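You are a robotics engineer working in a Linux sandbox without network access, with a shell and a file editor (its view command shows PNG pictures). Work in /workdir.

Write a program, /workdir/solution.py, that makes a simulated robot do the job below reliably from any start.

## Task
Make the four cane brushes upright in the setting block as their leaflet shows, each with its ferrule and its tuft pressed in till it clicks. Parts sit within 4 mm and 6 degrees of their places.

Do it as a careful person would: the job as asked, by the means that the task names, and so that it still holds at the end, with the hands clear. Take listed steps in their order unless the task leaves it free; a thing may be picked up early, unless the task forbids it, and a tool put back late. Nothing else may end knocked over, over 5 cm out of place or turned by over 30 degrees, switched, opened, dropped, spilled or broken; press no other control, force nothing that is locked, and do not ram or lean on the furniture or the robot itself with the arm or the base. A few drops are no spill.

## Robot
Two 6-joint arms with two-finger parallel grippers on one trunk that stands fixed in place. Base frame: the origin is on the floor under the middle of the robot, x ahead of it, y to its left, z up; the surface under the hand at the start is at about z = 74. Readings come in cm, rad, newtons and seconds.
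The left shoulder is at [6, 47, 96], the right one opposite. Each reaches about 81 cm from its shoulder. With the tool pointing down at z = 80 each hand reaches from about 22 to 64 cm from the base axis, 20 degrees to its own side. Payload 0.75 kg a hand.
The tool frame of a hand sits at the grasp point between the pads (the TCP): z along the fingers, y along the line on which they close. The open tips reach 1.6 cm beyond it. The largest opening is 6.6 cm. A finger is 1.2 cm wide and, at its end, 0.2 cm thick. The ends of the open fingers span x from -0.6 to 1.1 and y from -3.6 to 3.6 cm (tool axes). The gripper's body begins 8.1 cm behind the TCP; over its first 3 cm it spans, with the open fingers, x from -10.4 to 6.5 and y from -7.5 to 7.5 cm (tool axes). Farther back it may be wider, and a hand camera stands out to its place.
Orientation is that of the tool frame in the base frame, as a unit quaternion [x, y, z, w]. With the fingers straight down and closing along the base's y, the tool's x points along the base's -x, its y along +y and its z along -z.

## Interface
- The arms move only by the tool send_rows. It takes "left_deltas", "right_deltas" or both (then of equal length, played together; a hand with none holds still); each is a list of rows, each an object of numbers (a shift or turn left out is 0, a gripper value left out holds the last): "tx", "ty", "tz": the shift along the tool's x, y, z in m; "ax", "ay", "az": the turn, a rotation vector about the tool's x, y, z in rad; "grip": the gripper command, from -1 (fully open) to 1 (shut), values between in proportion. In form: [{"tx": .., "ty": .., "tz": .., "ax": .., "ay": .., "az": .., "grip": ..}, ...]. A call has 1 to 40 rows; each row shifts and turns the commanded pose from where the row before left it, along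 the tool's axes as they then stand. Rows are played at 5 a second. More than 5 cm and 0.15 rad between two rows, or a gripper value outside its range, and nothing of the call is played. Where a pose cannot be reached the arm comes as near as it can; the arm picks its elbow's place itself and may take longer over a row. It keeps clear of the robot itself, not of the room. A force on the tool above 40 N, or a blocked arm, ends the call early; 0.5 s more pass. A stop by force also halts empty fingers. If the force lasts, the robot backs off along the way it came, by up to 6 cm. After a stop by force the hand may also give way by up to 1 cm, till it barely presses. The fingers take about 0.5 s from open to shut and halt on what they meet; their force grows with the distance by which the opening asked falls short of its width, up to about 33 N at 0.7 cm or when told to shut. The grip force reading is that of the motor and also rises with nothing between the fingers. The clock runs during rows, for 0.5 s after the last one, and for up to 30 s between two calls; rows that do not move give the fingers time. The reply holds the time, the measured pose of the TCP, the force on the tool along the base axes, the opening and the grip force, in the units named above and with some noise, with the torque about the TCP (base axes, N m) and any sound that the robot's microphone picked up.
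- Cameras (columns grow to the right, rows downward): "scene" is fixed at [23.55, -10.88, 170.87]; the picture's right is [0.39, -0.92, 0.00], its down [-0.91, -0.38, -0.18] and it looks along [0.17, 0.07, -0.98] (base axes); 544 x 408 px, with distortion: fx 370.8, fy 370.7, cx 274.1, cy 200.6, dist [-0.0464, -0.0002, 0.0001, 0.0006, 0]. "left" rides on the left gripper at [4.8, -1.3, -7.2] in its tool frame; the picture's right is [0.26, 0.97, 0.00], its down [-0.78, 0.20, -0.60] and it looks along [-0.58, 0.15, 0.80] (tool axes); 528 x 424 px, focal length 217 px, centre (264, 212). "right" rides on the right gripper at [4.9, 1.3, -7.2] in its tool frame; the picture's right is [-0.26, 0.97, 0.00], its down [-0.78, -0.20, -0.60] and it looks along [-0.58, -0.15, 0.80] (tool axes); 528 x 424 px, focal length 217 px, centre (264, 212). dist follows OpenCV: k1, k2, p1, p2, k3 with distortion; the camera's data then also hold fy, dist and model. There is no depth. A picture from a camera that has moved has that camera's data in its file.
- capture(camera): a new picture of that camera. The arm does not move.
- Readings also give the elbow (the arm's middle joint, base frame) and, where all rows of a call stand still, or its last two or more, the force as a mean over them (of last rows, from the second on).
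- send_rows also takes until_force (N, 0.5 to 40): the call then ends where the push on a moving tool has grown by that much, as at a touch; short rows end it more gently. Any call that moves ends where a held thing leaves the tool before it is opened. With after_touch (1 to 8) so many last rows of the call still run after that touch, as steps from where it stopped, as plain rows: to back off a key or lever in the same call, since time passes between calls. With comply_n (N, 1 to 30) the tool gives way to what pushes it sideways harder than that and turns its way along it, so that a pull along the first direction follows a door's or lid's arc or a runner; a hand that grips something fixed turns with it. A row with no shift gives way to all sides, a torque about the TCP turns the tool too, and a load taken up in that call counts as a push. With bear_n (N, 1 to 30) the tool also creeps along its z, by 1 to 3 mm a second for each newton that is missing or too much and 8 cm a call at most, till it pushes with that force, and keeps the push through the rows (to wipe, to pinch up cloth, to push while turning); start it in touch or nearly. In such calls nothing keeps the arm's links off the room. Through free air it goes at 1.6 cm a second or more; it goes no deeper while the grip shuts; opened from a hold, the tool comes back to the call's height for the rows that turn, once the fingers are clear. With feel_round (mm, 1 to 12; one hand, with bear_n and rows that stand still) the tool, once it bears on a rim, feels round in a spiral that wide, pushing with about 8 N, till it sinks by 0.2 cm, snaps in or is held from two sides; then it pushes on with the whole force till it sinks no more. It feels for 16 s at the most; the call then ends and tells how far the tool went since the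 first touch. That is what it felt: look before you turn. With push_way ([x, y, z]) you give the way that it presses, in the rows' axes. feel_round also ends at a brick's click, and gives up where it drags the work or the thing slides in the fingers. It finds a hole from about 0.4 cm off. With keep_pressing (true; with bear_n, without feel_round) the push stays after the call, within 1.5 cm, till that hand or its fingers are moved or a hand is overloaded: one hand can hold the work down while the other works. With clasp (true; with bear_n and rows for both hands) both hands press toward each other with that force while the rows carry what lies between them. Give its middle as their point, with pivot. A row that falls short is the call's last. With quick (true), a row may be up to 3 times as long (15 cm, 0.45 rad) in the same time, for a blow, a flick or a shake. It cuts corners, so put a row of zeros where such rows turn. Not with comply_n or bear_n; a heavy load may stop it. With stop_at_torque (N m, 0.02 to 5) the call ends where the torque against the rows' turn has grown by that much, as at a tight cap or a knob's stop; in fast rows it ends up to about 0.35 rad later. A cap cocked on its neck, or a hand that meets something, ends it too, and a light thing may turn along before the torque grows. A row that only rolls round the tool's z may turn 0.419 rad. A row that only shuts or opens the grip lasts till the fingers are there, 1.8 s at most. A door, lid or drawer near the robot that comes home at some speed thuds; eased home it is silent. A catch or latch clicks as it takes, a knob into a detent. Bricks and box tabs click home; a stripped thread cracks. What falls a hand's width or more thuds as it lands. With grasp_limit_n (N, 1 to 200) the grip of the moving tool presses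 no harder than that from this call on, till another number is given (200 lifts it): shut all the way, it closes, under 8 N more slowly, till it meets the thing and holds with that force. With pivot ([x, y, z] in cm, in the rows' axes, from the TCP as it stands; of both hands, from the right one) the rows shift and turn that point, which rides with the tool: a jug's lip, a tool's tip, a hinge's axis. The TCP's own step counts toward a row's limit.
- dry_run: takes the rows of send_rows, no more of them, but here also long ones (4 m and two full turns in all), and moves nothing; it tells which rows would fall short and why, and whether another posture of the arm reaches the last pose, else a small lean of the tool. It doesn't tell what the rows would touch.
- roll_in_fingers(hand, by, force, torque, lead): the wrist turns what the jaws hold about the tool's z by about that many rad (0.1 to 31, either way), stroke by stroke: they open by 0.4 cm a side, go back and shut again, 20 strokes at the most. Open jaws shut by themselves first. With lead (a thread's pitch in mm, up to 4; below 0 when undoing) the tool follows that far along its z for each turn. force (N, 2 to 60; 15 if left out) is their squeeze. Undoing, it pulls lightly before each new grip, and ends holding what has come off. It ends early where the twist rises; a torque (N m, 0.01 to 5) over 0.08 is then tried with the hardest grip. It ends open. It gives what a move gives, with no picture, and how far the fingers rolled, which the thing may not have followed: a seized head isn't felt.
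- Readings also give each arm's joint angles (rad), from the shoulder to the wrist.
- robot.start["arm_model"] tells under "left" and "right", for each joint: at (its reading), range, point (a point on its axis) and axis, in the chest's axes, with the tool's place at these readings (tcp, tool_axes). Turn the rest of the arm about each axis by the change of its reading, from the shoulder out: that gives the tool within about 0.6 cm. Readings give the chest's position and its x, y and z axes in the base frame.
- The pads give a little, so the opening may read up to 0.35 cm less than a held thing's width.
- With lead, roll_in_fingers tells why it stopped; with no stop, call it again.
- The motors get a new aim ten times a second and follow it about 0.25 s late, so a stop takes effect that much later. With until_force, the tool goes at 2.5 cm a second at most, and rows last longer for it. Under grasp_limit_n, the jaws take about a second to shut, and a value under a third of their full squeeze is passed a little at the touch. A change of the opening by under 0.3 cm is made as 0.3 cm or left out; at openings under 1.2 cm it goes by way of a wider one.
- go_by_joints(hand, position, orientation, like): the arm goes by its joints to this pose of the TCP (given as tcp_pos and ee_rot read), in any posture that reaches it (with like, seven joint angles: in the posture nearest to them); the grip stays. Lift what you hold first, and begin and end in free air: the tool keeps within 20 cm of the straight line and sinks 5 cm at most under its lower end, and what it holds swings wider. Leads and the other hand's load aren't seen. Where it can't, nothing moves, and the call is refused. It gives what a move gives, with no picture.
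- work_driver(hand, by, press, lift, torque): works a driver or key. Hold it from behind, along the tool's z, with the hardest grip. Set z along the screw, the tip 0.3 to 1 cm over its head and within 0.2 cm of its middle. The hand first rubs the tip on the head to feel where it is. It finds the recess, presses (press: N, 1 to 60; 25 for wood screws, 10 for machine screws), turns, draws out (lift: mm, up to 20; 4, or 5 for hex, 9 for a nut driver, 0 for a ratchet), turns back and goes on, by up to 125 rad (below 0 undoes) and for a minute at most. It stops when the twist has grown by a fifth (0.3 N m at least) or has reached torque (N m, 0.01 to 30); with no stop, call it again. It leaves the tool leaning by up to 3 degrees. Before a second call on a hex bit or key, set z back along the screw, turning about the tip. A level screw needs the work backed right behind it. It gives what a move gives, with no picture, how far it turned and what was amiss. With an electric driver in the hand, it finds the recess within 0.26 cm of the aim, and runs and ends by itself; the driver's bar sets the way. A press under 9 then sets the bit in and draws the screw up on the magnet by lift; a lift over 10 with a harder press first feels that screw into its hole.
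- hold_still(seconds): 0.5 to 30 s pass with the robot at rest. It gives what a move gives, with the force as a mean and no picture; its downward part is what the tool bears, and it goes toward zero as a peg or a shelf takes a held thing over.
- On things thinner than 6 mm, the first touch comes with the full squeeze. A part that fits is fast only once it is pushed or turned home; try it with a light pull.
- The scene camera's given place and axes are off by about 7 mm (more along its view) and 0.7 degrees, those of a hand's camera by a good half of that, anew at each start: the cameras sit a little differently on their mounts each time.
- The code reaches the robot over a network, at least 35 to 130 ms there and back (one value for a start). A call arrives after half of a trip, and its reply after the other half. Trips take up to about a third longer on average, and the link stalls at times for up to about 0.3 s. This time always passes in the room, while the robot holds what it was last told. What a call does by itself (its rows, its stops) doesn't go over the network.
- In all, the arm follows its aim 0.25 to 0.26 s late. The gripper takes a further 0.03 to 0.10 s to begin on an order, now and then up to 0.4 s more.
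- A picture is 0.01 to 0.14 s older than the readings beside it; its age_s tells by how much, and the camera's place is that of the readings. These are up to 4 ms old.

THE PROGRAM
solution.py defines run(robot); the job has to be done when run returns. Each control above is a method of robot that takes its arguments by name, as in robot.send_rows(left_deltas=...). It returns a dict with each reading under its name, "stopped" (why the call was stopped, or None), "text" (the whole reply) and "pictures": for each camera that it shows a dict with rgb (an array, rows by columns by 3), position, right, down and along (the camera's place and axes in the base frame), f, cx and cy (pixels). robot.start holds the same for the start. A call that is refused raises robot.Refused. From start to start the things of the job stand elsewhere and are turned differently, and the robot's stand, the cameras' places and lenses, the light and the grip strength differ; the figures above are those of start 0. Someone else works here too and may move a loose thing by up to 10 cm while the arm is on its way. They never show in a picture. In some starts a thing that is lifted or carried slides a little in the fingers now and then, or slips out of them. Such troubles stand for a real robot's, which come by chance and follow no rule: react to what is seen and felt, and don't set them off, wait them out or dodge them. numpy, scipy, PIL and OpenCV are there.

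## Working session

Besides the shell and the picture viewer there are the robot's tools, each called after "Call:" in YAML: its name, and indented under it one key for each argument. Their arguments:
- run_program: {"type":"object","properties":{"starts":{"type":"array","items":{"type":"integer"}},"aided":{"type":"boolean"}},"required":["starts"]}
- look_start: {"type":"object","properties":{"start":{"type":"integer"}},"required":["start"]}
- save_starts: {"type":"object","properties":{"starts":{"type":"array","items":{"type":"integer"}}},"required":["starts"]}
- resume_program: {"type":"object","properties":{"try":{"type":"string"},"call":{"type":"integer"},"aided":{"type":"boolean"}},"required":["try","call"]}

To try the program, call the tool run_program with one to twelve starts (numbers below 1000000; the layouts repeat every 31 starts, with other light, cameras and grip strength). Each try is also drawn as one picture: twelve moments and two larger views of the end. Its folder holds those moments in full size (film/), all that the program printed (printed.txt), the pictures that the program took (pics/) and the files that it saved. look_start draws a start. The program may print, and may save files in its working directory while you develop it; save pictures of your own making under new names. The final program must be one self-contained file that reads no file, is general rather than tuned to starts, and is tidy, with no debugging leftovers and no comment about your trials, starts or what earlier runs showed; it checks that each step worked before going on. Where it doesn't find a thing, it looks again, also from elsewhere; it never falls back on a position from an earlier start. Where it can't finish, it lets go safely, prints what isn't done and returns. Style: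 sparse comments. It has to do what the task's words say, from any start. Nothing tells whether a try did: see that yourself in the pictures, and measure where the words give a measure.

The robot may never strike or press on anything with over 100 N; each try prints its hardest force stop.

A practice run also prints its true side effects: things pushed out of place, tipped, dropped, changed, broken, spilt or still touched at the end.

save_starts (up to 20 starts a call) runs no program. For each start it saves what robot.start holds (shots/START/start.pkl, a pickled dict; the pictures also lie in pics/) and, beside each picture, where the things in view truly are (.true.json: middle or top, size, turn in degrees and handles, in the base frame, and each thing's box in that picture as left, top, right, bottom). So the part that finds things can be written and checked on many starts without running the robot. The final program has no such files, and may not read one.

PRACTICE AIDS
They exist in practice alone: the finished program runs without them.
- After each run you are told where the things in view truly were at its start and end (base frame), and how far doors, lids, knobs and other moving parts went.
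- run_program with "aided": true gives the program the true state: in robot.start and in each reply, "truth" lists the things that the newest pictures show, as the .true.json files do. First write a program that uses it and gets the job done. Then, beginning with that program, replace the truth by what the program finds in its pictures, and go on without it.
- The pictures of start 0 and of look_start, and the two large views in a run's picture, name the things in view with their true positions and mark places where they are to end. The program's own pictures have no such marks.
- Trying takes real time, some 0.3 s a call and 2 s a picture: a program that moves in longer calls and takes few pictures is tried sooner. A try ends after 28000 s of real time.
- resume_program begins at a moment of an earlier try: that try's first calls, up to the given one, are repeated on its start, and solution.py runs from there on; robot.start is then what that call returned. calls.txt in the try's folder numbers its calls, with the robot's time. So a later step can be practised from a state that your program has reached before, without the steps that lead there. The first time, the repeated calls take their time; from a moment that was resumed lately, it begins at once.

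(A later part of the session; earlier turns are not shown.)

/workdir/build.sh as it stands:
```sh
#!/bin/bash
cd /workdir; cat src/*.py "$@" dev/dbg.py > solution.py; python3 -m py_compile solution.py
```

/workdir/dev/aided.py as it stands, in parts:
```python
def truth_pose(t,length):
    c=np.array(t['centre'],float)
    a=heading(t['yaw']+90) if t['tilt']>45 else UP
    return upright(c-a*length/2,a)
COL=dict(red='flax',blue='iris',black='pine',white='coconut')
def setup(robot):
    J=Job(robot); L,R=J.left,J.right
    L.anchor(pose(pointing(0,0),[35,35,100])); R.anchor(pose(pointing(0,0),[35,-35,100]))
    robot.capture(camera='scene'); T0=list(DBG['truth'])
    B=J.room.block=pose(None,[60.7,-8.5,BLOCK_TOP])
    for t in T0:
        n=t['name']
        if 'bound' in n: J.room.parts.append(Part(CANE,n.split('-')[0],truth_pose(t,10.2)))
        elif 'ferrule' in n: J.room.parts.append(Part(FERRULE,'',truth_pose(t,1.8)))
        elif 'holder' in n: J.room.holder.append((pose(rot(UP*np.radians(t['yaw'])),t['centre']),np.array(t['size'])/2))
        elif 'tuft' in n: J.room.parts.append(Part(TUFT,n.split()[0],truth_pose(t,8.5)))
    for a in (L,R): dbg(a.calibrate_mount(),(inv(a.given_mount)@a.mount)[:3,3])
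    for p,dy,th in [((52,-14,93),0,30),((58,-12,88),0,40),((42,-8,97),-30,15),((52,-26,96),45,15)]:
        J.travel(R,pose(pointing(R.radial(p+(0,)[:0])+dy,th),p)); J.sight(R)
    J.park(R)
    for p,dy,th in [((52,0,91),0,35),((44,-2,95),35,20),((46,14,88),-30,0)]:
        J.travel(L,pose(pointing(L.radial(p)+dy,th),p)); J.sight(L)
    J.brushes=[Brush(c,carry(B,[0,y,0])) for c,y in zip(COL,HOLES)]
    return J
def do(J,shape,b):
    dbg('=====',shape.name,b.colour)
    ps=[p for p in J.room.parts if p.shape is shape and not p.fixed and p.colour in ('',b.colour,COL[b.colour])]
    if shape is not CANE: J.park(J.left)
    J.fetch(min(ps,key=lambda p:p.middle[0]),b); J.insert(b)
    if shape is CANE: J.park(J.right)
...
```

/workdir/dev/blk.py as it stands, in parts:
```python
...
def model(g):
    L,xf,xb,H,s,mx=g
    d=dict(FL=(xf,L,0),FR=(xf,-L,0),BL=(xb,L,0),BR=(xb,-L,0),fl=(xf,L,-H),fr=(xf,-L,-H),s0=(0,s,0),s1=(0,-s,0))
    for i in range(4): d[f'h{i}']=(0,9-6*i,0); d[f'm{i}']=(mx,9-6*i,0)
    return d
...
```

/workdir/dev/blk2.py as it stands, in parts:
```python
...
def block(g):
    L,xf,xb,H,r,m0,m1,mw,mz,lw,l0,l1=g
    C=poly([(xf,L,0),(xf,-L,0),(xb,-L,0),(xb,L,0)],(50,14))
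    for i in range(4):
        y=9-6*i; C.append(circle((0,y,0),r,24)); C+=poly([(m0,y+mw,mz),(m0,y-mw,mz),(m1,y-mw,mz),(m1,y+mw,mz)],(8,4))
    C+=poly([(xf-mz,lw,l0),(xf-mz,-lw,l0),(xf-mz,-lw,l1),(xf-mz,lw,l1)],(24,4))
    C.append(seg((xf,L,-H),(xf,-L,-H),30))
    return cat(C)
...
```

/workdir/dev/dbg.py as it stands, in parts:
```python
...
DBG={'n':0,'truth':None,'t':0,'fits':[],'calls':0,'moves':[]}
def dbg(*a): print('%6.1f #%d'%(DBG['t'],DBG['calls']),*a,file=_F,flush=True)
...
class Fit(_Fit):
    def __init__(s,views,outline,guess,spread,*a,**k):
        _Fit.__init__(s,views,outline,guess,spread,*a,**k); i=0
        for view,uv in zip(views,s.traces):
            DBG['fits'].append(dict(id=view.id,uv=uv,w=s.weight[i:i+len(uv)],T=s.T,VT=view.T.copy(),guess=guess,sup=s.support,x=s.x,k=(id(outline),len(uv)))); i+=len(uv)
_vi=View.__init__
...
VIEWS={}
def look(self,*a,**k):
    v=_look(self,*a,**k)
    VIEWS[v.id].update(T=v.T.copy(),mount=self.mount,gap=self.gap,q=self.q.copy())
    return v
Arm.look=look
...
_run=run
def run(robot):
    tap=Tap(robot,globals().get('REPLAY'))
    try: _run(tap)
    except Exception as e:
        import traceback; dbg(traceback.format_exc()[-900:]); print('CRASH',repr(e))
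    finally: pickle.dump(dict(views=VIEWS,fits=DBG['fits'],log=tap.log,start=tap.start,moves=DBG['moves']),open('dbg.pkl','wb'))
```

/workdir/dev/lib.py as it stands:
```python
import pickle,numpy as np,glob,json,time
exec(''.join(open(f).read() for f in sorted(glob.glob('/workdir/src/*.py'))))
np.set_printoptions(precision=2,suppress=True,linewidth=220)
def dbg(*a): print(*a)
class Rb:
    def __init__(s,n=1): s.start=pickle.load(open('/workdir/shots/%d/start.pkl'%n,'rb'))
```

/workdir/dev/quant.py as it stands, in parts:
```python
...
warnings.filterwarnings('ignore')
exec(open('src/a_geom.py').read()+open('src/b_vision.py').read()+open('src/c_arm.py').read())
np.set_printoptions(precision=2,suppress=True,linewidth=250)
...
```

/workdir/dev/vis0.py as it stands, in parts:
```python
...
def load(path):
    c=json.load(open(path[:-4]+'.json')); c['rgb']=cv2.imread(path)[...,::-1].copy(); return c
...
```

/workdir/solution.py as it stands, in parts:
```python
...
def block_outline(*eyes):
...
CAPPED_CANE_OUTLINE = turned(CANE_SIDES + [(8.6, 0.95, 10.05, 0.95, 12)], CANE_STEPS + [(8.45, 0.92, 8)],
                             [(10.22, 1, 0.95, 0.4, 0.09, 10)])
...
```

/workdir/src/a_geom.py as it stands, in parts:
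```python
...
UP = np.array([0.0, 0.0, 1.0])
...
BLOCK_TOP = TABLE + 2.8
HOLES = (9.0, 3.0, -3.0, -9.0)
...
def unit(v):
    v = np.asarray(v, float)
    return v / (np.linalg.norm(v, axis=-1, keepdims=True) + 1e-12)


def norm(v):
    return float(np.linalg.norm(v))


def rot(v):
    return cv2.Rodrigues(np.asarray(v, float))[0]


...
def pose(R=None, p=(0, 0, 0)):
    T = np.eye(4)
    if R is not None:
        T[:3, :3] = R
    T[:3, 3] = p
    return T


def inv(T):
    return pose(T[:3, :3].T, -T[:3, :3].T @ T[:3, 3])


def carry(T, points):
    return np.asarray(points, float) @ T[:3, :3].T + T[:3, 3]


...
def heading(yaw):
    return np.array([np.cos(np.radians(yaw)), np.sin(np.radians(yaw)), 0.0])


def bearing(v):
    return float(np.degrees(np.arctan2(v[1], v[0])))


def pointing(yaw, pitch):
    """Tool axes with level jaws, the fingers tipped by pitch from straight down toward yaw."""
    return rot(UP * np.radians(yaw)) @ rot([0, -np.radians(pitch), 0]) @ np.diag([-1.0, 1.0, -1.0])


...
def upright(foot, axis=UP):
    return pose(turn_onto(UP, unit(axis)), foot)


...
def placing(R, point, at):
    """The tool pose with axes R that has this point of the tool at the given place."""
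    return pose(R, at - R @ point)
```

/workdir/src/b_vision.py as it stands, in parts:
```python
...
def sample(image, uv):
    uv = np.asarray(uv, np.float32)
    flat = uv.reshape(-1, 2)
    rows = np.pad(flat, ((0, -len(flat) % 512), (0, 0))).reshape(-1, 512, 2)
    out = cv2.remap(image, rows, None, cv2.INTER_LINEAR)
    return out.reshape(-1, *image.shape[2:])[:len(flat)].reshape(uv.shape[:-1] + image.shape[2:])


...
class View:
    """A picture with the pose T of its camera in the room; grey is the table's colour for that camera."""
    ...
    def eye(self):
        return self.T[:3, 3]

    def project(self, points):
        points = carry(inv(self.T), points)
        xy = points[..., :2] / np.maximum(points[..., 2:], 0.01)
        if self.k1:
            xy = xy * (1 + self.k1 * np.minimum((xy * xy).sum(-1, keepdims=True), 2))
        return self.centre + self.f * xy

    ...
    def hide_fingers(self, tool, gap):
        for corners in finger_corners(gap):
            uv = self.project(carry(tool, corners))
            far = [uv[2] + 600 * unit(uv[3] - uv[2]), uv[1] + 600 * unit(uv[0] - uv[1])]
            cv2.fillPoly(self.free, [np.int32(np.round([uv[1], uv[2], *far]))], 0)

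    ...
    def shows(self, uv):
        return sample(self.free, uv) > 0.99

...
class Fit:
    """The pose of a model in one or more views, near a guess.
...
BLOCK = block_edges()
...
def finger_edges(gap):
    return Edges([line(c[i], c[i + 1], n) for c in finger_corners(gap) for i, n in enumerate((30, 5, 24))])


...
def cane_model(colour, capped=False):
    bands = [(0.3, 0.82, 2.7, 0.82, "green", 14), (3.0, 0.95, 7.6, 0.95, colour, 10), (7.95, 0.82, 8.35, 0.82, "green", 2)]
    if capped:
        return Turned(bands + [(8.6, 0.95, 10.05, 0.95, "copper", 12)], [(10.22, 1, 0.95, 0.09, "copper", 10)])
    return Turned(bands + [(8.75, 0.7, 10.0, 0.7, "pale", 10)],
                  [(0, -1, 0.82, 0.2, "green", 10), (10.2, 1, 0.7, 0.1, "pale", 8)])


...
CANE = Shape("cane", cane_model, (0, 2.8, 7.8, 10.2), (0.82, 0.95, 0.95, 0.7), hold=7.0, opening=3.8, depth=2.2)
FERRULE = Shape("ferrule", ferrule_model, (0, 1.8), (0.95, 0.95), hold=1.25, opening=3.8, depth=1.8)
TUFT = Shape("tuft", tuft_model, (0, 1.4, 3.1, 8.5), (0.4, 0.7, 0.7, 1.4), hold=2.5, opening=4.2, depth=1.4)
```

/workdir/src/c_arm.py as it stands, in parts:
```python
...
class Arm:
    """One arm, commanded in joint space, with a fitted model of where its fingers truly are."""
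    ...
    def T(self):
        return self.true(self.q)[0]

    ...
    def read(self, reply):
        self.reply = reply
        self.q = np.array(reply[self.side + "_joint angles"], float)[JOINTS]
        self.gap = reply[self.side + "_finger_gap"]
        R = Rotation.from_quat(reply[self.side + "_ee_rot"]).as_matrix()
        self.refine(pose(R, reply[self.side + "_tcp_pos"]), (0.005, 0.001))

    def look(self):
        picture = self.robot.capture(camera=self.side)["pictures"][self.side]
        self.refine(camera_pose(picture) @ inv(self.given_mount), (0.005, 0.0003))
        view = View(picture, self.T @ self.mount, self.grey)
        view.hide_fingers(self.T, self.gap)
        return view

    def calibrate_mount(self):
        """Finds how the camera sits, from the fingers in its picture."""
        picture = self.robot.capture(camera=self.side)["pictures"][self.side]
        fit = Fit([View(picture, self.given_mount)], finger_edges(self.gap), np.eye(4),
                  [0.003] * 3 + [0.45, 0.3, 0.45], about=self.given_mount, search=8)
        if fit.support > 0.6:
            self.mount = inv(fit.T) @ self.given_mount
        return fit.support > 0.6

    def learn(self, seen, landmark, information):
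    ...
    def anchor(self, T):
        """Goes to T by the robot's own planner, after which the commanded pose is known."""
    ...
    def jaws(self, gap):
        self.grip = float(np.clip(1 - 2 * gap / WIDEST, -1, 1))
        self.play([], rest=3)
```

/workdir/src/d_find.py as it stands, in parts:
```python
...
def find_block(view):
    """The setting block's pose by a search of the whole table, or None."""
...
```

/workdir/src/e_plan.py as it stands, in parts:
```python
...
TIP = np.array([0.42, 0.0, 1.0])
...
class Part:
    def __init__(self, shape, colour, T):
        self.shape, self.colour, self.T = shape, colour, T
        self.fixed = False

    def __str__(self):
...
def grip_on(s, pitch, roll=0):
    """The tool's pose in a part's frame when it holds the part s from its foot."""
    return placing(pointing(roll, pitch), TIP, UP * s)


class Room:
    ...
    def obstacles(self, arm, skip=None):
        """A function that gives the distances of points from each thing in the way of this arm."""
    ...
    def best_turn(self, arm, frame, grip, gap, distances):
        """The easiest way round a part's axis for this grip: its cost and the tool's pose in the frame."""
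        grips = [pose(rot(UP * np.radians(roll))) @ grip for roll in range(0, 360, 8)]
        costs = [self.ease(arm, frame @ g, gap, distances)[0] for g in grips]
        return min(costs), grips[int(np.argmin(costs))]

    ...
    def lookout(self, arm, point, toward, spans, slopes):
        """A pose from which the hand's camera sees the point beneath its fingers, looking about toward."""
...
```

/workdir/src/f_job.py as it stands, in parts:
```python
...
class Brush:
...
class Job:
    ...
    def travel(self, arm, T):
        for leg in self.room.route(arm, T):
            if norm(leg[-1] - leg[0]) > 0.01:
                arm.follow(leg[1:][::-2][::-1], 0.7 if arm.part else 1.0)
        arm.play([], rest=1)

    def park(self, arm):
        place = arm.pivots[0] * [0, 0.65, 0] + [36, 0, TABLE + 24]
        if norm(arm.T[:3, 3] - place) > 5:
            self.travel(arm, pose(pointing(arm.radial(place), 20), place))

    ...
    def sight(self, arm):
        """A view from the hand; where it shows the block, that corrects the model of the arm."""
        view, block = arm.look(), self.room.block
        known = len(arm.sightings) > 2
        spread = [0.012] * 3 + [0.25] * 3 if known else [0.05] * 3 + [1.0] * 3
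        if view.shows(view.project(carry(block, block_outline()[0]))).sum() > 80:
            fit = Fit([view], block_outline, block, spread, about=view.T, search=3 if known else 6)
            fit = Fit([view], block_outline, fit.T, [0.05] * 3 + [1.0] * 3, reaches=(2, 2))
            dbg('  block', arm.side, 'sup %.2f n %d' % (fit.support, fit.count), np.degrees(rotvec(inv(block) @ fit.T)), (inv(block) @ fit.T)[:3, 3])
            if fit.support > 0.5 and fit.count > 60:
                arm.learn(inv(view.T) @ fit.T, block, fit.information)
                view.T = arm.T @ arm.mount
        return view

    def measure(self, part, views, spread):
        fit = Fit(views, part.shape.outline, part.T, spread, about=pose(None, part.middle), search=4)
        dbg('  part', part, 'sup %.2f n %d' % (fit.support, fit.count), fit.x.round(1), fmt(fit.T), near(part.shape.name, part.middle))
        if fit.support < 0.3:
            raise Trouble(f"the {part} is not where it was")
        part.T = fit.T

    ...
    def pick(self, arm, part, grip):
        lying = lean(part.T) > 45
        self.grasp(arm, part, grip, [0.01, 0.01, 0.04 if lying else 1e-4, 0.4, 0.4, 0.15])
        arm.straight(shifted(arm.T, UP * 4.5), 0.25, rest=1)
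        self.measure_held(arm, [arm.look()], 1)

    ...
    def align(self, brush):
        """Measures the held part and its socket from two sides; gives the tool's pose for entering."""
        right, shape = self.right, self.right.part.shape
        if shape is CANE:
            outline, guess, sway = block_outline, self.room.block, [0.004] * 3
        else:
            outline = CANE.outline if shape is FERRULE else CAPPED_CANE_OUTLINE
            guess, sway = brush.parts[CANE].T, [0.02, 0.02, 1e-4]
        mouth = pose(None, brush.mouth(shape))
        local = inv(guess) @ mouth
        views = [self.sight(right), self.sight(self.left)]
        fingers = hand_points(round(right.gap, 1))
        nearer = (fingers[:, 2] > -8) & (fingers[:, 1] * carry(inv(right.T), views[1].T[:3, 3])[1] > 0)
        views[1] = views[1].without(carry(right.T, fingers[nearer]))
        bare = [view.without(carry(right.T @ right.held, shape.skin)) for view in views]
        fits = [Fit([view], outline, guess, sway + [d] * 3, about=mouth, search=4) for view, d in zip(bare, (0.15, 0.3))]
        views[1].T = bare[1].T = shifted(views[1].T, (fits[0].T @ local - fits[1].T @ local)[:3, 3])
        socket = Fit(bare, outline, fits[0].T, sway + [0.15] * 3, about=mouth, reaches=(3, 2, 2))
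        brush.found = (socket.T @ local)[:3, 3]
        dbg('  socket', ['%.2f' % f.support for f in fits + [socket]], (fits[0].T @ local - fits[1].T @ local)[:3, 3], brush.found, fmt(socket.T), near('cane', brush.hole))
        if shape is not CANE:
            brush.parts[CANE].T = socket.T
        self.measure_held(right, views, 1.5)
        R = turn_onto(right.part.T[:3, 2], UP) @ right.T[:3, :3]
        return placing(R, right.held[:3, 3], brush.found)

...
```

```bash
cd /workdir; python3 - <<'E'
def sub(f,a,b,c=1):
    s=open(f).read(); assert a in s,(f,a); open(f,'w').write(s.replace(a,b) if c==0 else s.replace(a,b,c))
f='src/f_job.py'
sub(f,'block_outline()[0]','BLOCK.points'); sub(f,'block_outline','BLOCK',0)
sub(f,"if view.shows(view.project(carry(block, BLOCK.points))).sum() > 80:","if unit(view.eye - block[:3, 3])[2] > 0.22 and view.shows(view.project(carry(block, BLOCK.points))).sum() > 80:")
sub(f,'part.shape.outline','part.model',0)
sub(f,"outline = CANE.outline if shape is FERRULE else CAPPED_CANE_OUTLINE","outline = cane_model(brush.colour, capped=shape is TUFT)")
sub('src/e_plan.py',"        self.fixed = False\n","        self.model, self.fixed = shape.model(colour), False\n")
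sub('src/c_arm.py',"    def calibrate_mount(self):\n        \"\"\"Finds how the camera sits, from the fingers in its picture.\"\"\"","    def calibrate(self):\n        \"\"\"Finds how the camera sits, from the fingers in its picture, and how it shows the table's grey.\"\"\"")
sub('src/c_arm.py',"        return fit.support > 0.6\n","        self.grey = np.median(picture[\"rgb\"][20:150, 100:-100].reshape(-1, 3), 0)\n        return fit.support > 0.6\n")
sub('dev/dbg.py',"k=(id(outline),len(uv))","k=(type(outline).__name__,len(uv))")
sub('dev/dbg.py',"q=self.q.copy())\n    return v","q=self.q.copy(),grey=self.grey)\n    return v")
s=open('dev/aided.py').read()
a=s.index('def setup'); b=s.index('def do(')
s=s[:a]+'''def setup(robot):
    J=Job(robot); L,R=J.left,J.right
    L.anchor(pose(pointing(-20,0),[35,35,100])); R.anchor(pose(pointing(20,0),[35,-35,100]))
    B=J.room.block=find_block(View(robot.capture(camera='scene')['pictures']['scene'])); T0=list(DBG['truth']); DBG['B']=B
    W=B@inv(pose(None,[60.7,-8.0,BLOCK_TOP])); dbg('B',B[:3,3],bearing(B[:3,0]))
    for t in T0:
        n=t['name']
        if 'bound' in n: J.room.parts.append(Part(CANE,n.split('-')[0],W@truth_pose(t,10.2)))
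        elif 'ferrule' in n: J.room.parts.append(Part(FERRULE,'',W@truth_pose(t,1.8)))
        elif 'holder' in n: J.room.holder.append((W@pose(rot(UP*np.radians(t['yaw'])),t['centre']),np.array(t['size'])/2))
        elif 'tuft' in n: J.room.parts.append(Part(TUFT,n.split()[0],W@truth_pose(t,8.5)))
    for a in (L,R): dbg(a.calibrate(),(inv(a.given_mount)@a.mount)[:3,3],a.grey)
    for a,looks in ((R,[((-8,-6,17),35,30),((-18,0,20),15,5),((-8,-18,19),70,10),((-13,-8,20),-60,10),((-22,-20,23),0,5)]),(L,[((-8,8,15),-45,35),((-12,22,17),-70,0),((-18,20,21),-15,0)])):
        for p,yaw,th in looks:
            J.travel(a,B@pose(pointing(yaw,th),p)); v=J.sight(a); VIEWS[v.id].update(T=v.T.copy(),B=B,W=W)
        if a is R: J.park(R)
    J.brushes=[Brush(c,carry(B,[0,y,0])) for c,y in zip(COL,HOLES)]
    return J
'''+s[b:]
open('dev/aided.py','w').write(s)
open('dev/collect.py','w').write('''def run(robot):
    J=setup(robot); L,R=J.left,J.right; J.park(L)
    ts=[p for p in J.room.parts if p.shape is TUFT]; p=ts[int(robot.start['right_tcp_pos'][0]*100)%4]
    c,g=J.room.best_turn(R,p.T,grip_on(2.5,50),4.2,J.room.obstacles(R,p)); dbg(p,c)
    J.pick(R,p,g); R.look()
    H=carry(J.room.block,[-8,0,11]); J.travel(R,placing(pointing(10,50),TIP,H))
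    L.jaws(0); J.travel(L,J.room.lookout(L,H-UP,-70,(13,),(0,))); R.look(); L.look()
''')
E
./build.sh dev/aided.py dev/collect.py
```

```text
(no output)
```

Call:
run_program:
  starts: [19,7]
  aided: true

```text
start 19: the program ran to its end; ended at 71 s after 38 calls; force stops 0; side effects: none; picture: runs/016_start19/film.png
truly, at the start (base frame, cm): red-bound cane middle [54.4, 16.3, 75.5], turned -178.0 degrees; copper ferrule middle [47.0, 5.5, 74.9], turned -94.0 degrees; blue-bound cane middle [45.2, 16.1, 75.5], turned -178.0 degrees; copper ferrule middle [51.3, -3.5, 74.9], turned -79.0 degrees; black-bound cane middle [59.0, 16.5, 75.5], turned -178.0 degrees; copper ferrule middle [46.8, -2.1, 74.9], turned -79.0 degrees; white-bound cane middle [49.8, 16.2, 75.5], turned -178.0 degrees; copper ferrule middle [53.5, -11.2, 74.9], turned -128.0 degrees; flax tuft middle [55.2, -31.7, 79.0], turned -121.0 degrees; iris leaf tuft middle [46.2, -26.4, 79.0], turned -121.0 degrees; pine needle tuft middle [59.6, -34.4, 79.0], turned -121.0 degrees; coconut fibre tuft middle [50.7, -29.0, 79.0], turned -121.0 degrees; tuft holder middle [52.9, -30.4, 75.1], turned -121.0 degrees; black thumb nut middle [45.2, -46.1, 74.8], turned -90.0 degrees; black thumb nut middle [50.8, -46.1, 74.8], turned -90.0 degrees; cane rest middle [51.9, 16.3, 74.6], turned -88.0 degrees
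truly, at the end (base frame, cm): red-bound cane middle [54.4, 16.3, 75.5], turned -178.0 degrees; copper ferrule middle [47.0, 5.5, 74.9], turned -94.0 degrees; blue-bound cane middle [45.2, 16.1, 75.5], turned -178.0 degrees; copper ferrule middle [51.3, -3.5, 74.9], turned -79.0 degrees; black-bound cane middle [59.0, 16.5, 75.5], turned -178.0 degrees; copper ferrule middle [46.8, -2.1, 74.9], turned -79.0 degrees; white-bound cane middle [49.8, 16.2, 75.5], turned -178.0 degrees; copper ferrule middle [53.5, -11.2, 74.9], turned -128.0 degrees; flax tuft middle [55.2, -31.7, 79.0], turned -121.0 degrees; iris leaf tuft middle [46.2, -26.4, 79.0], turned -121.0 degrees; pine needle tuft middle [59.6, -34.4, 79.0], turned -121.0 degrees; coconut fibre tuft middle [50.7, -29.0, 79.0], turned -121.0 degrees; tuft holder middle [52.9, -30.4, 75.1], turned -121.0 degrees; black thumb nut middle [50.8, -46.1, 74.8], turned -90.0 degrees; black thumb nut middle [50.8, -51.5, 74.8], turned -90.0 degrees; black thumb nut middle [45.2, -51.5, 74.8], turned -90.0 degrees
CRASH Trouble('the coconut tuft is not where it was')

start 7: the program ran to its end; ended at 63 s after 37 calls; force stops 0; side effects: none; picture: runs/016_start7/film.png
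truly, at the start (base frame, cm): red-bound cane middle [47.4, 14.4, 75.5], turned 171.0 degrees; copper ferrule middle [54.2, 2.8, 74.9], turned -67.0 degrees; blue-bound cane middle [38.4, 16.0, 75.5], turned 171.0 degrees; copper ferrule middle [49.0, -5.3, 74.9], turned -67.0 degrees; black-bound cane middle [52.0, 13.6, 75.5], turned 171.0 degrees; copper ferrule middle [53.2, -3.4, 74.9], turned -112.0 degrees; white-bound cane middle [42.9, 15.2, 75.5], turned 171.0 degrees; copper ferrule middle [60.1, -27.3, 74.9], turned -126.0 degrees; flax tuft middle [47.3, -26.9, 79.0], turned -67.0 degrees; iris leaf tuft middle [37.7, -31.0, 79.0], turned -67.0 degrees; pine needle tuft middle [52.1, -24.9, 79.0], turned -67.0 degrees; coconut fibre tuft middle [42.5, -29.0, 79.0], turned -67.0 degrees; tuft holder middle [44.9, -27.9, 75.1], turned -67.0 degrees; cane rest middle [45.0, 14.8, 74.6], turned -100.0 degrees; black thumb nut middle [45.2, -46.1, 74.8], turned -90.0 degrees
truly, at the end (base frame, cm): red-bound cane middle [47.4, 14.4, 75.5], turned 171.0 degrees; copper ferrule middle [54.2, 2.8, 74.9], turned -67.0 degrees; blue-bound cane middle [38.4, 16.0, 75.5], turned 171.0 degrees; copper ferrule middle [49.0, -5.3, 74.9], turned -67.0 degrees; black-bound cane middle [52.0, 13.6, 75.5], turned 171.0 degrees; copper ferrule middle [53.2, -3.4, 74.9], turned -112.0 degrees; white-bound cane middle [42.9, 15.2, 75.5], turned 171.0 degrees; copper ferrule middle [60.1, -27.3, 74.9], turned -126.0 degrees; flax tuft middle [47.3, -26.9, 79.0], turned -67.0 degrees; iris leaf tuft middle [37.7, -31.0, 79.0], turned -67.0 degrees; pine needle tuft middle [52.1, -24.9, 79.0], turned -67.0 degrees; coconut fibre tuft middle [42.5, -29.0, 79.0], turned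 -67.0 degrees; tuft holder middle [44.9, -27.9, 75.1], turned -67.0 degrees; black thumb nut middle [45.2, -46.1, 74.8], turned -90.0 degrees; black thumb nut middle [50.8, -46.1, 74.8], turned -90.0 degrees; cane rest middle [45.0, 14.8, 74.6], turned -100.0 degrees
CRASH Trouble('the flax tuft is not where it was')
```

```bash
cd /workdir; grep -v "^ *File\|^    " runs/016_start19/dbg.txt | cut -c1-170|head -20; python3 dev/show.py 016_start19; python3 dev/show.py 016_start19 8 11 14 17 20 25 28 31 38 -c 3 -n
```

```text
   3.0 #3 find block [np.float64(0.75), np.float64(0.75), np.float64(0.75), np.float64(0.75), np.float64(0.76), np.float64(0.76), np.float64(0.25), np.float64(0.76)] 225.
   3.0 #3 B [59.39 -8.03 76.8 ] 0.15328289038244414
   3.0 #4 True [ 0.28 -0.15  1.08] [200. 197. 190.]
   3.0 #5 True [-0.2  -0.21 -0.33] [148. 146. 139.]
  11.5 #8   block right sup 0.87 n 258 [ 1.26  0.21 -0.92] [1.24 0.09 0.24]
  15.2 #11   block right sup 0.82 n 214 [ 0.08  0.22 -0.09] [0.02 0.13 0.07]
  20.6 #14   block right sup 0.74 n 221 [-0.07 -0.03  0.  ] [ 0.13 -0.12 -0.07]
  28.7 #17   block right sup 0.83 n 125 [0.32 0.15 0.19] [-0.04  0.09  0.04]
  38.7 #23   block left sup 0.85 n 251 [-0.67 -0.69  0.27] [ 2.08 -0.47 -0.25]
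  42.7 #26   block left sup 0.71 n 211 [ 0.35 -0.44  0.02] [-0.04  0.36 -0.23]
  46.6 #29   block left sup 0.19 n 50 [  8.04 -10.07   6.51] [5.08 6.06 1.58]
  52.1 #31 coconut tuft 6.330766513137791
  70.5 #38   part coconut tuft sup 0.29 n 17 [0.4 0.2 0.  0.7 1.6 0.6] [ 49.7  -28.41  74.83]/[ 0.1 -0.2 89.7] <[50.7, -29.0, 79.0] -121 0>
  70.5 #38   File "solution.py", line 1160, in run
<run_path>.Trouble: the coconut tuft is not where it was

[3, 4, 5, 8, 11, 14, 17, 20, 23, 26, 29, 38][ WARN:0@0.107] global loadsave.cpp:275 findDecoder imread_('/workdir/runs/016_start19/v0025.png'): can't open/read file: check file path/integrity
Traceback (most recent call last):
  File "/workdir/dev/show.py", line 6, in <module>
    im=cv2.imread(d+'/v%04d.png'%i); im=(255*(im/255.)**a.g).astype(np.uint8); s=a.s
                                              ~~^~~~~
TypeError: unsupported operand type(s) for /: 'NoneType' and 'float'
```

View /workdir/v/m.png

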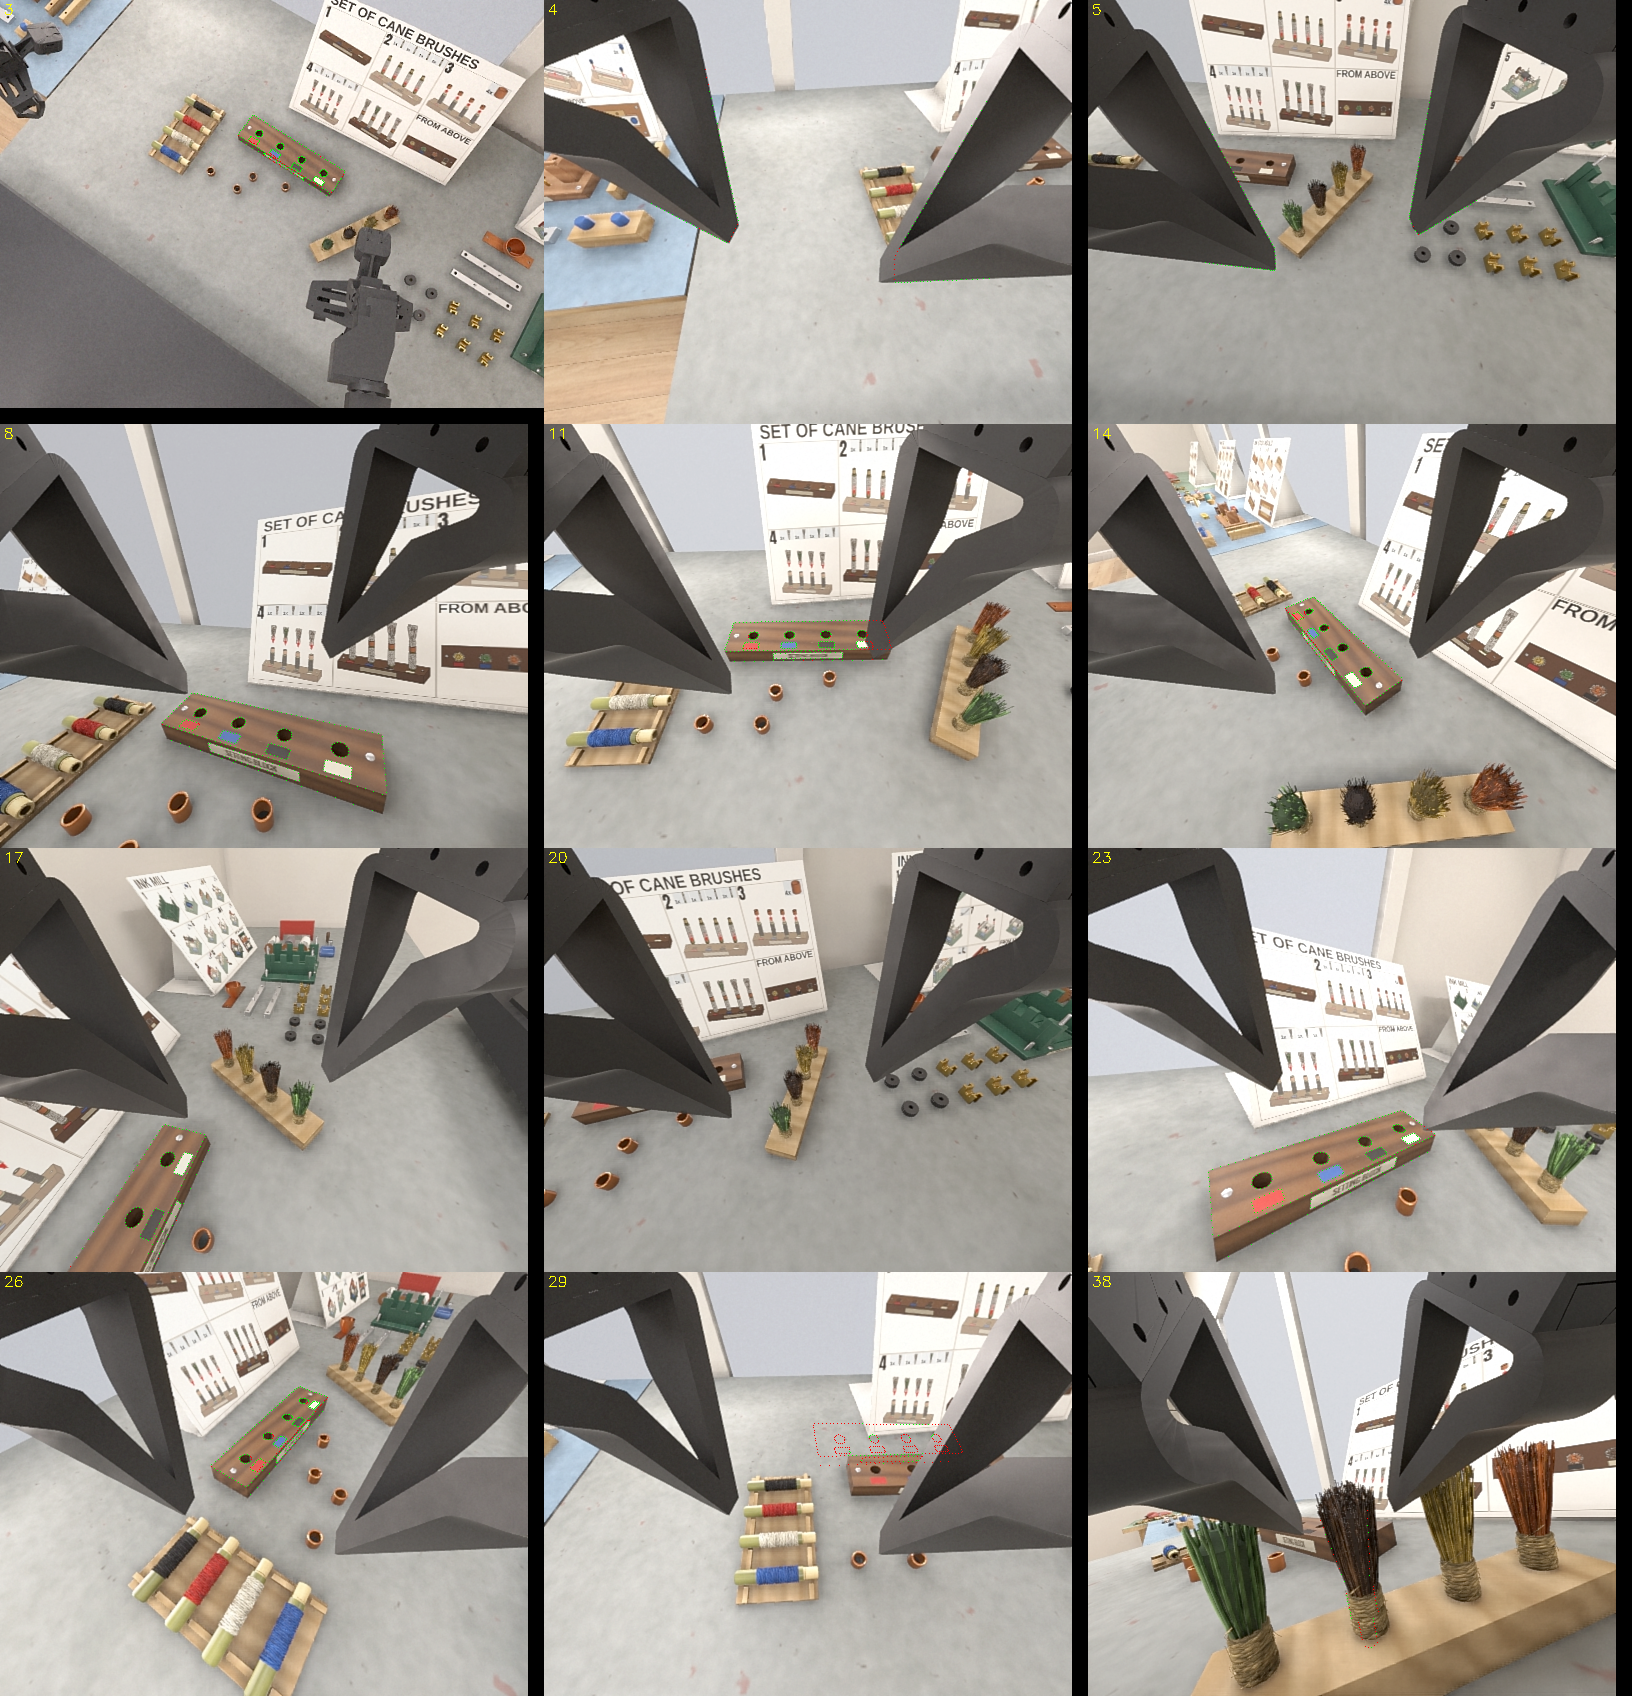

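```bash
cd /workdir; python3 - <<'E'
import cv2,numpy as np,os
os.system('python3 dev/show.py 016_start19 4 -s 3 -k 130,170,400,310'); a=cv2.imread('v/m.png')
os.system('python3 dev/show.py 016_start7 4 -s 3 -k 130,170,400,310'); b=cv2.imread('v/m.png')
os.system('python3 dev/show.py 016_start19 38 -n -s 3.5 -k 200,160,430,400'); c=cv2.imread('v/m.png')
cv2.imwrite('v/m.png',np.hstack([np.vstack([a,b]),c]))
E
grep -v "^ *File\|^    " runs/016_start7/dbg.txt | cut -c1-170|sed -n 2,4p
```

```text
   2.9 #3 B [61.25 -8.05 76.8 ] -0.8097882404202827
   2.9 #4 True [ 0.14  0.51 -0.03] [151. 155. 148.]
   2.9 #5 True [-0.22  0.27  0.4 ] [126. 122. 113.]
```

View /workdir/v/m.png

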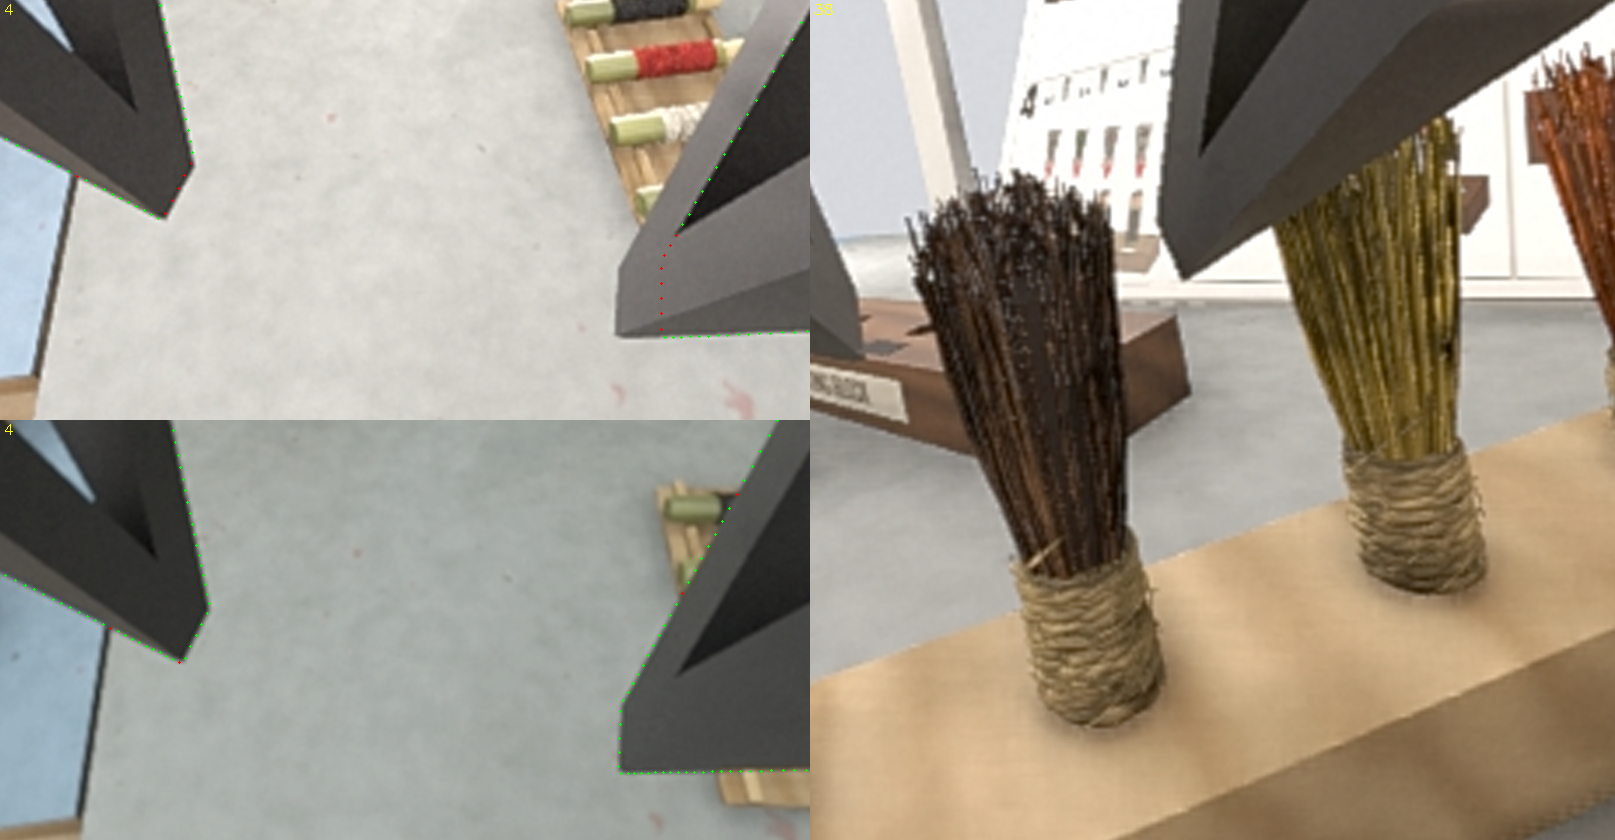

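```bash
cd /workdir; cat > dev/mount.py <<'E'
exec(open('dev/lib.py').read())
bad=0
for n in range(31):
    for side in ('left','right'):
        rb=Rb(n); a=Arm(rb,side); p=rb.start['pictures'][side]; grey=np.median(p['rgb'][20:150,100:-100].reshape(-1,3),0)
        v=View(p,a.given_mount,grey); res=[]
        for floor in (0,75,110):
            w=copy.copy(v); w.image=np.maximum(v.image,floor); w.fields={}
            g=Fit([w],finger_edges(a.gap),np.eye(4),[0.003]*3+[0.45,0.3,0.45],about=a.given_mount,search=8,reaches=(4,))
            f=Fit([v],finger_edges(a.gap),g.T,[0.003]*3+[0.45,0.3,0.45],about=a.given_mount,reaches=(3,2,2))
            res.append((f.support,(inv(a.given_mount)@inv(f.T)@a.given_mount)[:3,3]))
        b=max(res,key=lambda r:r[0])
        if max(norm(r[1]-b[1]) for r in res)>.1 or b[0]<.8: print(n,side,[('%.2f'%r[0],r[1]) for r in res])
E
python3 dev/mount.py
cat > dev/paint.py <<'E'
import sys
exec(open('dev/lib.py').read())
def truth_pose(t,length):
    c=np.array(t['centre'],float); a=heading(t['yaw']+90) if t['tilt']>45 else UP
    return upright(c-a*length/2,a)
def views(run):
    D=pickle.load(open(run+'/dbg.pkl','rb'))
    for i,v in D['views'].items():
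        if 'W' in v:
            V=View(dict(v['pic'],rgb=cv2.imread(run+'/v%04d.png'%i)[...,::-1]),v['T'],v['grey']); V.hide_fingers(v['T']@inv(v['mount']),v['gap']); V.id=i; V.info=v
            yield V
def things(V,truth=None):
    for t in truth or V.info['truth']:
        n=t['name']
        if 'bound' in n: yield CANE,n.split('-')[0],V.info['W']@truth_pose(t,10.2)
        elif 'ferrule' in n: yield FERRULE,'',V.info['W']@truth_pose(t,1.8)
        elif 'tuft' in n and 'holder' not in n: yield TUFT,n.split()[0],V.info['W']@truth_pose(t,8.5)
if __name__=='__main__':
    S={}
    for run in sys.argv[1:]:
        for V in views(run):
            for shape,col,T in things(V):
                e=carry(inv(T),V.eye)
                if norm(e)>32 or abs(unit(e)[2])>.8: continue
                for s0,r0,s1,r1,paint,n in shape.model(col).bands:
                    if s1-s0<.5 or (shape is TUFT and s0<1): continue
                    P=np.array([UP*s+heading(bearing(e)+a)*(r0+r1)/2 for s in np.linspace(s0+.2,s1-.2,6) for a in (-30,-15,0,15,30)])
                    uv=V.project(carry(T,P))
                    if V.shows(uv).all(): S.setdefault(paint,[]).append(sample(V.tones,uv))
    for k,v in S.items():
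        a=np.vstack(v); m=np.median(a,0); lo,hi=np.percentile(a,[10,90],0)
        print('%-8s'%k,len(v),m,'sd',(hi-lo)/2.56,'q10',lo,'q90',hi)
E
python3 dev/paint.py runs/016*
```

```text
1 right [('0.78', array([-0.56, -0.42,  0.56])), ('0.86', array([-0.08, -0.24, -0.27])), ('0.86', array([-0.09, -0.23, -0.27]))]
2 left [('0.79', array([ 0.79, -0.16,  0.48])), ('0.85', array([ 0.29,  0.01, -0.4 ])), ('0.85', array([ 0.3 ,  0.02, -0.4 ]))]
2 right [('0.70', array([-0.41, -0.27,  0.34])), ('0.83', array([ 0.04, -0.12, -0.4 ])), ('0.84', array([ 0.05, -0.13, -0.39]))]
3 left [('0.81', array([ 0.42, -0.47, -0.14])), ('0.86', array([-0.05, -0.32, -0.86])), ('0.86', array([-0.05, -0.31, -0.87]))]
4 left [('0.79', array([ 0.7 , -0.3 ,  0.88])), ('0.90', array([ 0.25, -0.12,  0.02])), ('0.90', array([ 0.25, -0.11,  0.02]))]
5 right [('0.79', array([-0.64, -0.14,  0.75])), ('0.90', array([-0.2 ,  0.06, -0.08])), ('0.90', array([-0.21,  0.06, -0.08]))]
6 left [('0.80', array([0.25, 0.02, 0.01])), ('0.87', array([-0.19,  0.19, -0.72])), ('0.87', array([-0.18,  0.19, -0.72]))]
7 left [('0.81', array([0.57, 0.27, 0.86])), ('0.87', array([ 0.16,  0.49, -0.02])), ('0.88', array([ 0.17,  0.5 , -0.02]))]
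8 left [('0.80', array([ 0.14, -0.35,  0.4 ])), ('0.80', array([ 0.14, -0.35,  0.4 ])), ('0.81', array([-0.32, -0.19, -0.32]))]
8 right [('0.81', array([ 0.23, -0.42,  1.41])), ('0.84', array([ 0.06,  0.28, -0.61])), ('0.83', array([ 0.07,  0.28, -0.61]))]
9 left [('0.80', array([ 0.11, -0.11,  0.38])), ('0.89', array([-0.31,  0.08, -0.37])), ('0.89', array([-0.31,  0.08, -0.37]))]
10 left [('0.80', array([ 0.55, -0.57,  0.15])), ('0.88', array([ 0.07, -0.41, -0.63])), ('0.89', array([ 0.07, -0.41, -0.64]))]
10 right [('0.77', array([-0.3 , -0.41, -0.29])), ('0.82', array([ 0.14, -0.26, -1.02])), ('0.81', array([ 0.14, -0.27, -1.02]))]
12 left [('0.81', array([-0.04,  0.01, -0.24])), ('0.89', array([-0.43,  0.17, -0.9 ])), ('0.88', array([-0.43,  0.17, -0.9 ]))]
12 right [('0.73', array([-0.24, -0.07,  0.47])), ('0.87', array([ 0.19,  0.09, -0.3 ])), ('0.86', array([ 0.17,  0.1 , -0.31]))]
13 right [('0.81', array([-0.15,  0.09,  0.09])), ('0.87', array([ 0.26,  0.27, -0.63])), ('0.87', array([ 0.26,  0.27, -0.63]))]
15 left [('0.80', array([ 0.75, -0.14,  0.59])), ('0.83', array([ 0.27,  0.06, -0.31])), ('0.82', array([ 0.28,  0.07, -0.31]))]
16 left [('0.82', array([ 0.25, -0.1 ,  1.01])), ('0.88', array([-0.18,  0.09,  0.21])), ('0.87', array([-0.17,  0.1 ,  0.21]))]
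17 left [('0.81', array([ 0.25, -0.24,  0.41])), ('0.88', array([-0.18, -0.04, -0.33])), ('0.88', array([-0.17, -0.03, -0.34]))]
18 left [('0.78', array([ 0.1 , -0.55,  0.58])), ('0.79', array([ 0.11, -0.54,  0.57])), ('0.83', array([-0.37, -0.37, -0.15]))]
19 left [('0.79', array([ 0.34, -0.14,  1.07])), ('0.85', array([-0.1 ,  0.05,  0.25])), ('0.85', array([-0.09,  0.06,  0.25]))]
20 right [('0.72', array([-0.55, -0.04,  0.47])), ('0.84', array([-0.13,  0.15, -0.35])), ('0.84', array([-0.13,  0.15, -0.36]))]
21 left [('0.82', array([ 0.75, -0.43, -0.08])), ('0.85', array([ 0.26, -0.27, -0.94])), ('0.84', array([ 0.27, -0.26, -0.94]))]
22 left [('0.82', array([ 0.35, -0.08,  0.22])), ('0.87', array([-0.08,  0.1 , -0.52])), ('0.87', array([-0.08,  0.1 , -0.51]))]
23 left [('0.80', array([ 0.78, -0.13,  0.67])), ('0.88', array([ 0.32,  0.08, -0.19])), ('0.88', array([ 0.33,  0.08, -0.19]))]
24 left [('0.82', array([ 0.39, -0.26,  1.19])), ('0.88', array([-0.07, -0.07,  0.37])), ('0.88', array([-0.06, -0.07,  0.36]))]
24 right [('0.80', array([0.07, 0.12, 0.89])), ('0.90', array([0.45, 0.32, 0.14])), ('0.90', array([0.45, 0.32, 0.14]))]
25 left [('0.75', array([ 0.67, -0.68, -0.17])), ('0.84', array([ 0.17, -0.54, -0.98])), ('0.84', array([ 0.17, -0.53, -0.98]))]
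26 left [('0.82', array([ 0.67, -0.06,  1.39])), ('0.88', array([0.22, 0.15, 0.47])), ('0.88', array([0.22, 0.15, 0.47]))]
27 left [('0.84', array([0.43, 0.15, 1.48])), ('0.89', array([0.01, 0.37, 0.62])), ('0.90', array([0.01, 0.37, 0.62]))]
27 right [('0.77', array([-0.83, -0.48,  0.83])), ('0.87', array([-0.33, -0.31, -0.03])), ('0.87', array([-0.34, -0.32, -0.03]))]
28 right [('0.79', array([-0.37, -0.23,  0.24])), ('0.87', array([ 0.06, -0.06, -0.49])), ('0.86', array([ 0.06, -0.05, -0.49]))]
29 left [('0.79', array([ 0.53, -0.15, -0.37])), ('0.91', array([ 0.1 ,  0.04, -1.18])), ('0.91', array([ 0.1 ,  0.03, -1.18]))]
30 left [('0.82', array([0.45, 0.02, 0.68])), ('0.86', array([ 0.01,  0.21, -0.14])), ('0.87', array([ 0.02,  0.21, -0.14]))]
copper   1 [-0.86  0.44  0.62] sd [0.03 0.02 0.08] q10 [-0.92  0.39  0.51] q90 [-0.84  0.46  0.7 ]
green    10 [-0.2   0.01  0.36] sd [0.11 0.01 0.07] q10 [-0.36 -0.    0.25] q90 [-0.07  0.02  0.43]
red      2 [-0.87  1.02  0.58] sd [0.09 0.04 0.03] q10 [-0.97  0.96  0.54] q90 [-0.75  1.07  0.62]
pale     12 [0.03 0.12 0.33] sd [0.1  0.04 0.07] q10 [-0.13  0.04  0.22] q90 [0.14 0.13 0.38]
blue     3 [-0.66 -0.32 -0.67] sd [0.09 0.04 0.06] q10 [-0.76 -0.35 -0.71] q90 [-0.54 -0.24 -0.55]
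black    2 [-1.3   0.03  0.02] sd [0.09 0.02 0.01] q10 [-1.39  0.01  0.  ] q90 [-1.17  0.06  0.04]
white    4 [0.04 0.04 0.1 ] sd [0.09 0.01 0.02] q10 [-0.09  0.03  0.07] q90 [0.14 0.05 0.12]
```

```bash
cd /workdir; sed -i 's/norm(e)>32 or abs(unit(e)\[2\])>.8/norm(e)>42 or abs(unit(e)[2])>.9/' dev/paint.py; python3 dev/paint.py runs/016* | cut -c1-70; python3 - <<'E'
exec(open('dev/lib.py').read())
D=pickle.load(open('runs/016_start19/dbg.pkl','rb')); v=D['views'][38]
V=View(dict(v['pic'],rgb=cv2.imread('runs/016_start19/v0038.png')[::-1,::-1,::-1]),v['T'],v['grey'])
def box(n,x0,y0,x1,y1):
    a=V.tones[y0:y1,x0:x1].reshape(-1,3); print(n,np.median(a,0),a.std(0))
box('collar',268,328,292,360); box('collar',360,296,386,324); box('coco',245,240,280,290); box('flax',350,235,378,270); box('pine',425,200,455,245); box('iris',110,280,160,330);box('wood',305,330,340,360); box('table',320,280,345,295)
E
```

```text
copper   25 [-0.84  0.43  0.61] sd [0.16 0.07 0.14] q10 [-1.03  0.3   
green    17 [-0.18  0.01  0.37] sd [0.14 0.01 0.08] q10 [-0.35 -0.    
blue     5 [-0.62 -0.33 -0.69] sd [0.12 0.04 0.05] q10 [-0.76 -0.36 -0
pale     20 [0.06 0.12 0.33] sd [0.16 0.04 0.06] q10 [-0.1   0.04  0.2
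collar   21 [-0.5   0.17  0.42] sd [0.16 0.01 0.03] q10 [-0.69  0.16  
flax     6 [-0.62  0.2   0.72] sd [0.16 0.02 0.12] q10 [-0.83  0.17  0
iris     4 [-0.86 -0.2   0.33] sd [0.24 0.14 0.06] q10 [-1.05 -0.23  0
coconut  4 [-1.19  0.23  0.31] sd [0.29 0.04 0.07] q10 [-1.36  0.17  0
pine     4 [-0.86  0.54  0.73] sd [0.18 0.11 0.13] q10 [-1.08  0.32  0
red      5 [-0.82  1.01  0.58] sd [0.11 0.08 0.04] q10 [-0.95  0.9   0
black    4 [-1.26  0.04  0.02] sd [0.12 0.02 0.07] q10 [-1.39  0.01  0
white    5 [0.07 0.04 0.1 ] sd [0.1  0.01 0.02] q10 [-0.07  0.03  0.08
collar [-0.57  0.19  0.45] [0.18 0.02 0.05]
collar [-0.65  0.2   0.46] [0.17 0.02 0.05]
coco [-1.37  0.22  0.27] [0.19 0.05 0.09]
flax [-0.98  0.21  0.79] [0.24 0.03 0.14]
pine [-1.18  0.55  0.72] [0.25 0.07 0.13]
iris [-1.19 -0.18  0.29] [0.44 0.06 0.1 ]
wood [0.05 0.17 0.34] [0.09 0.01 0.03]
table [ 0.13  0.   -0.  ] [0.03 0.   0.  ]
```

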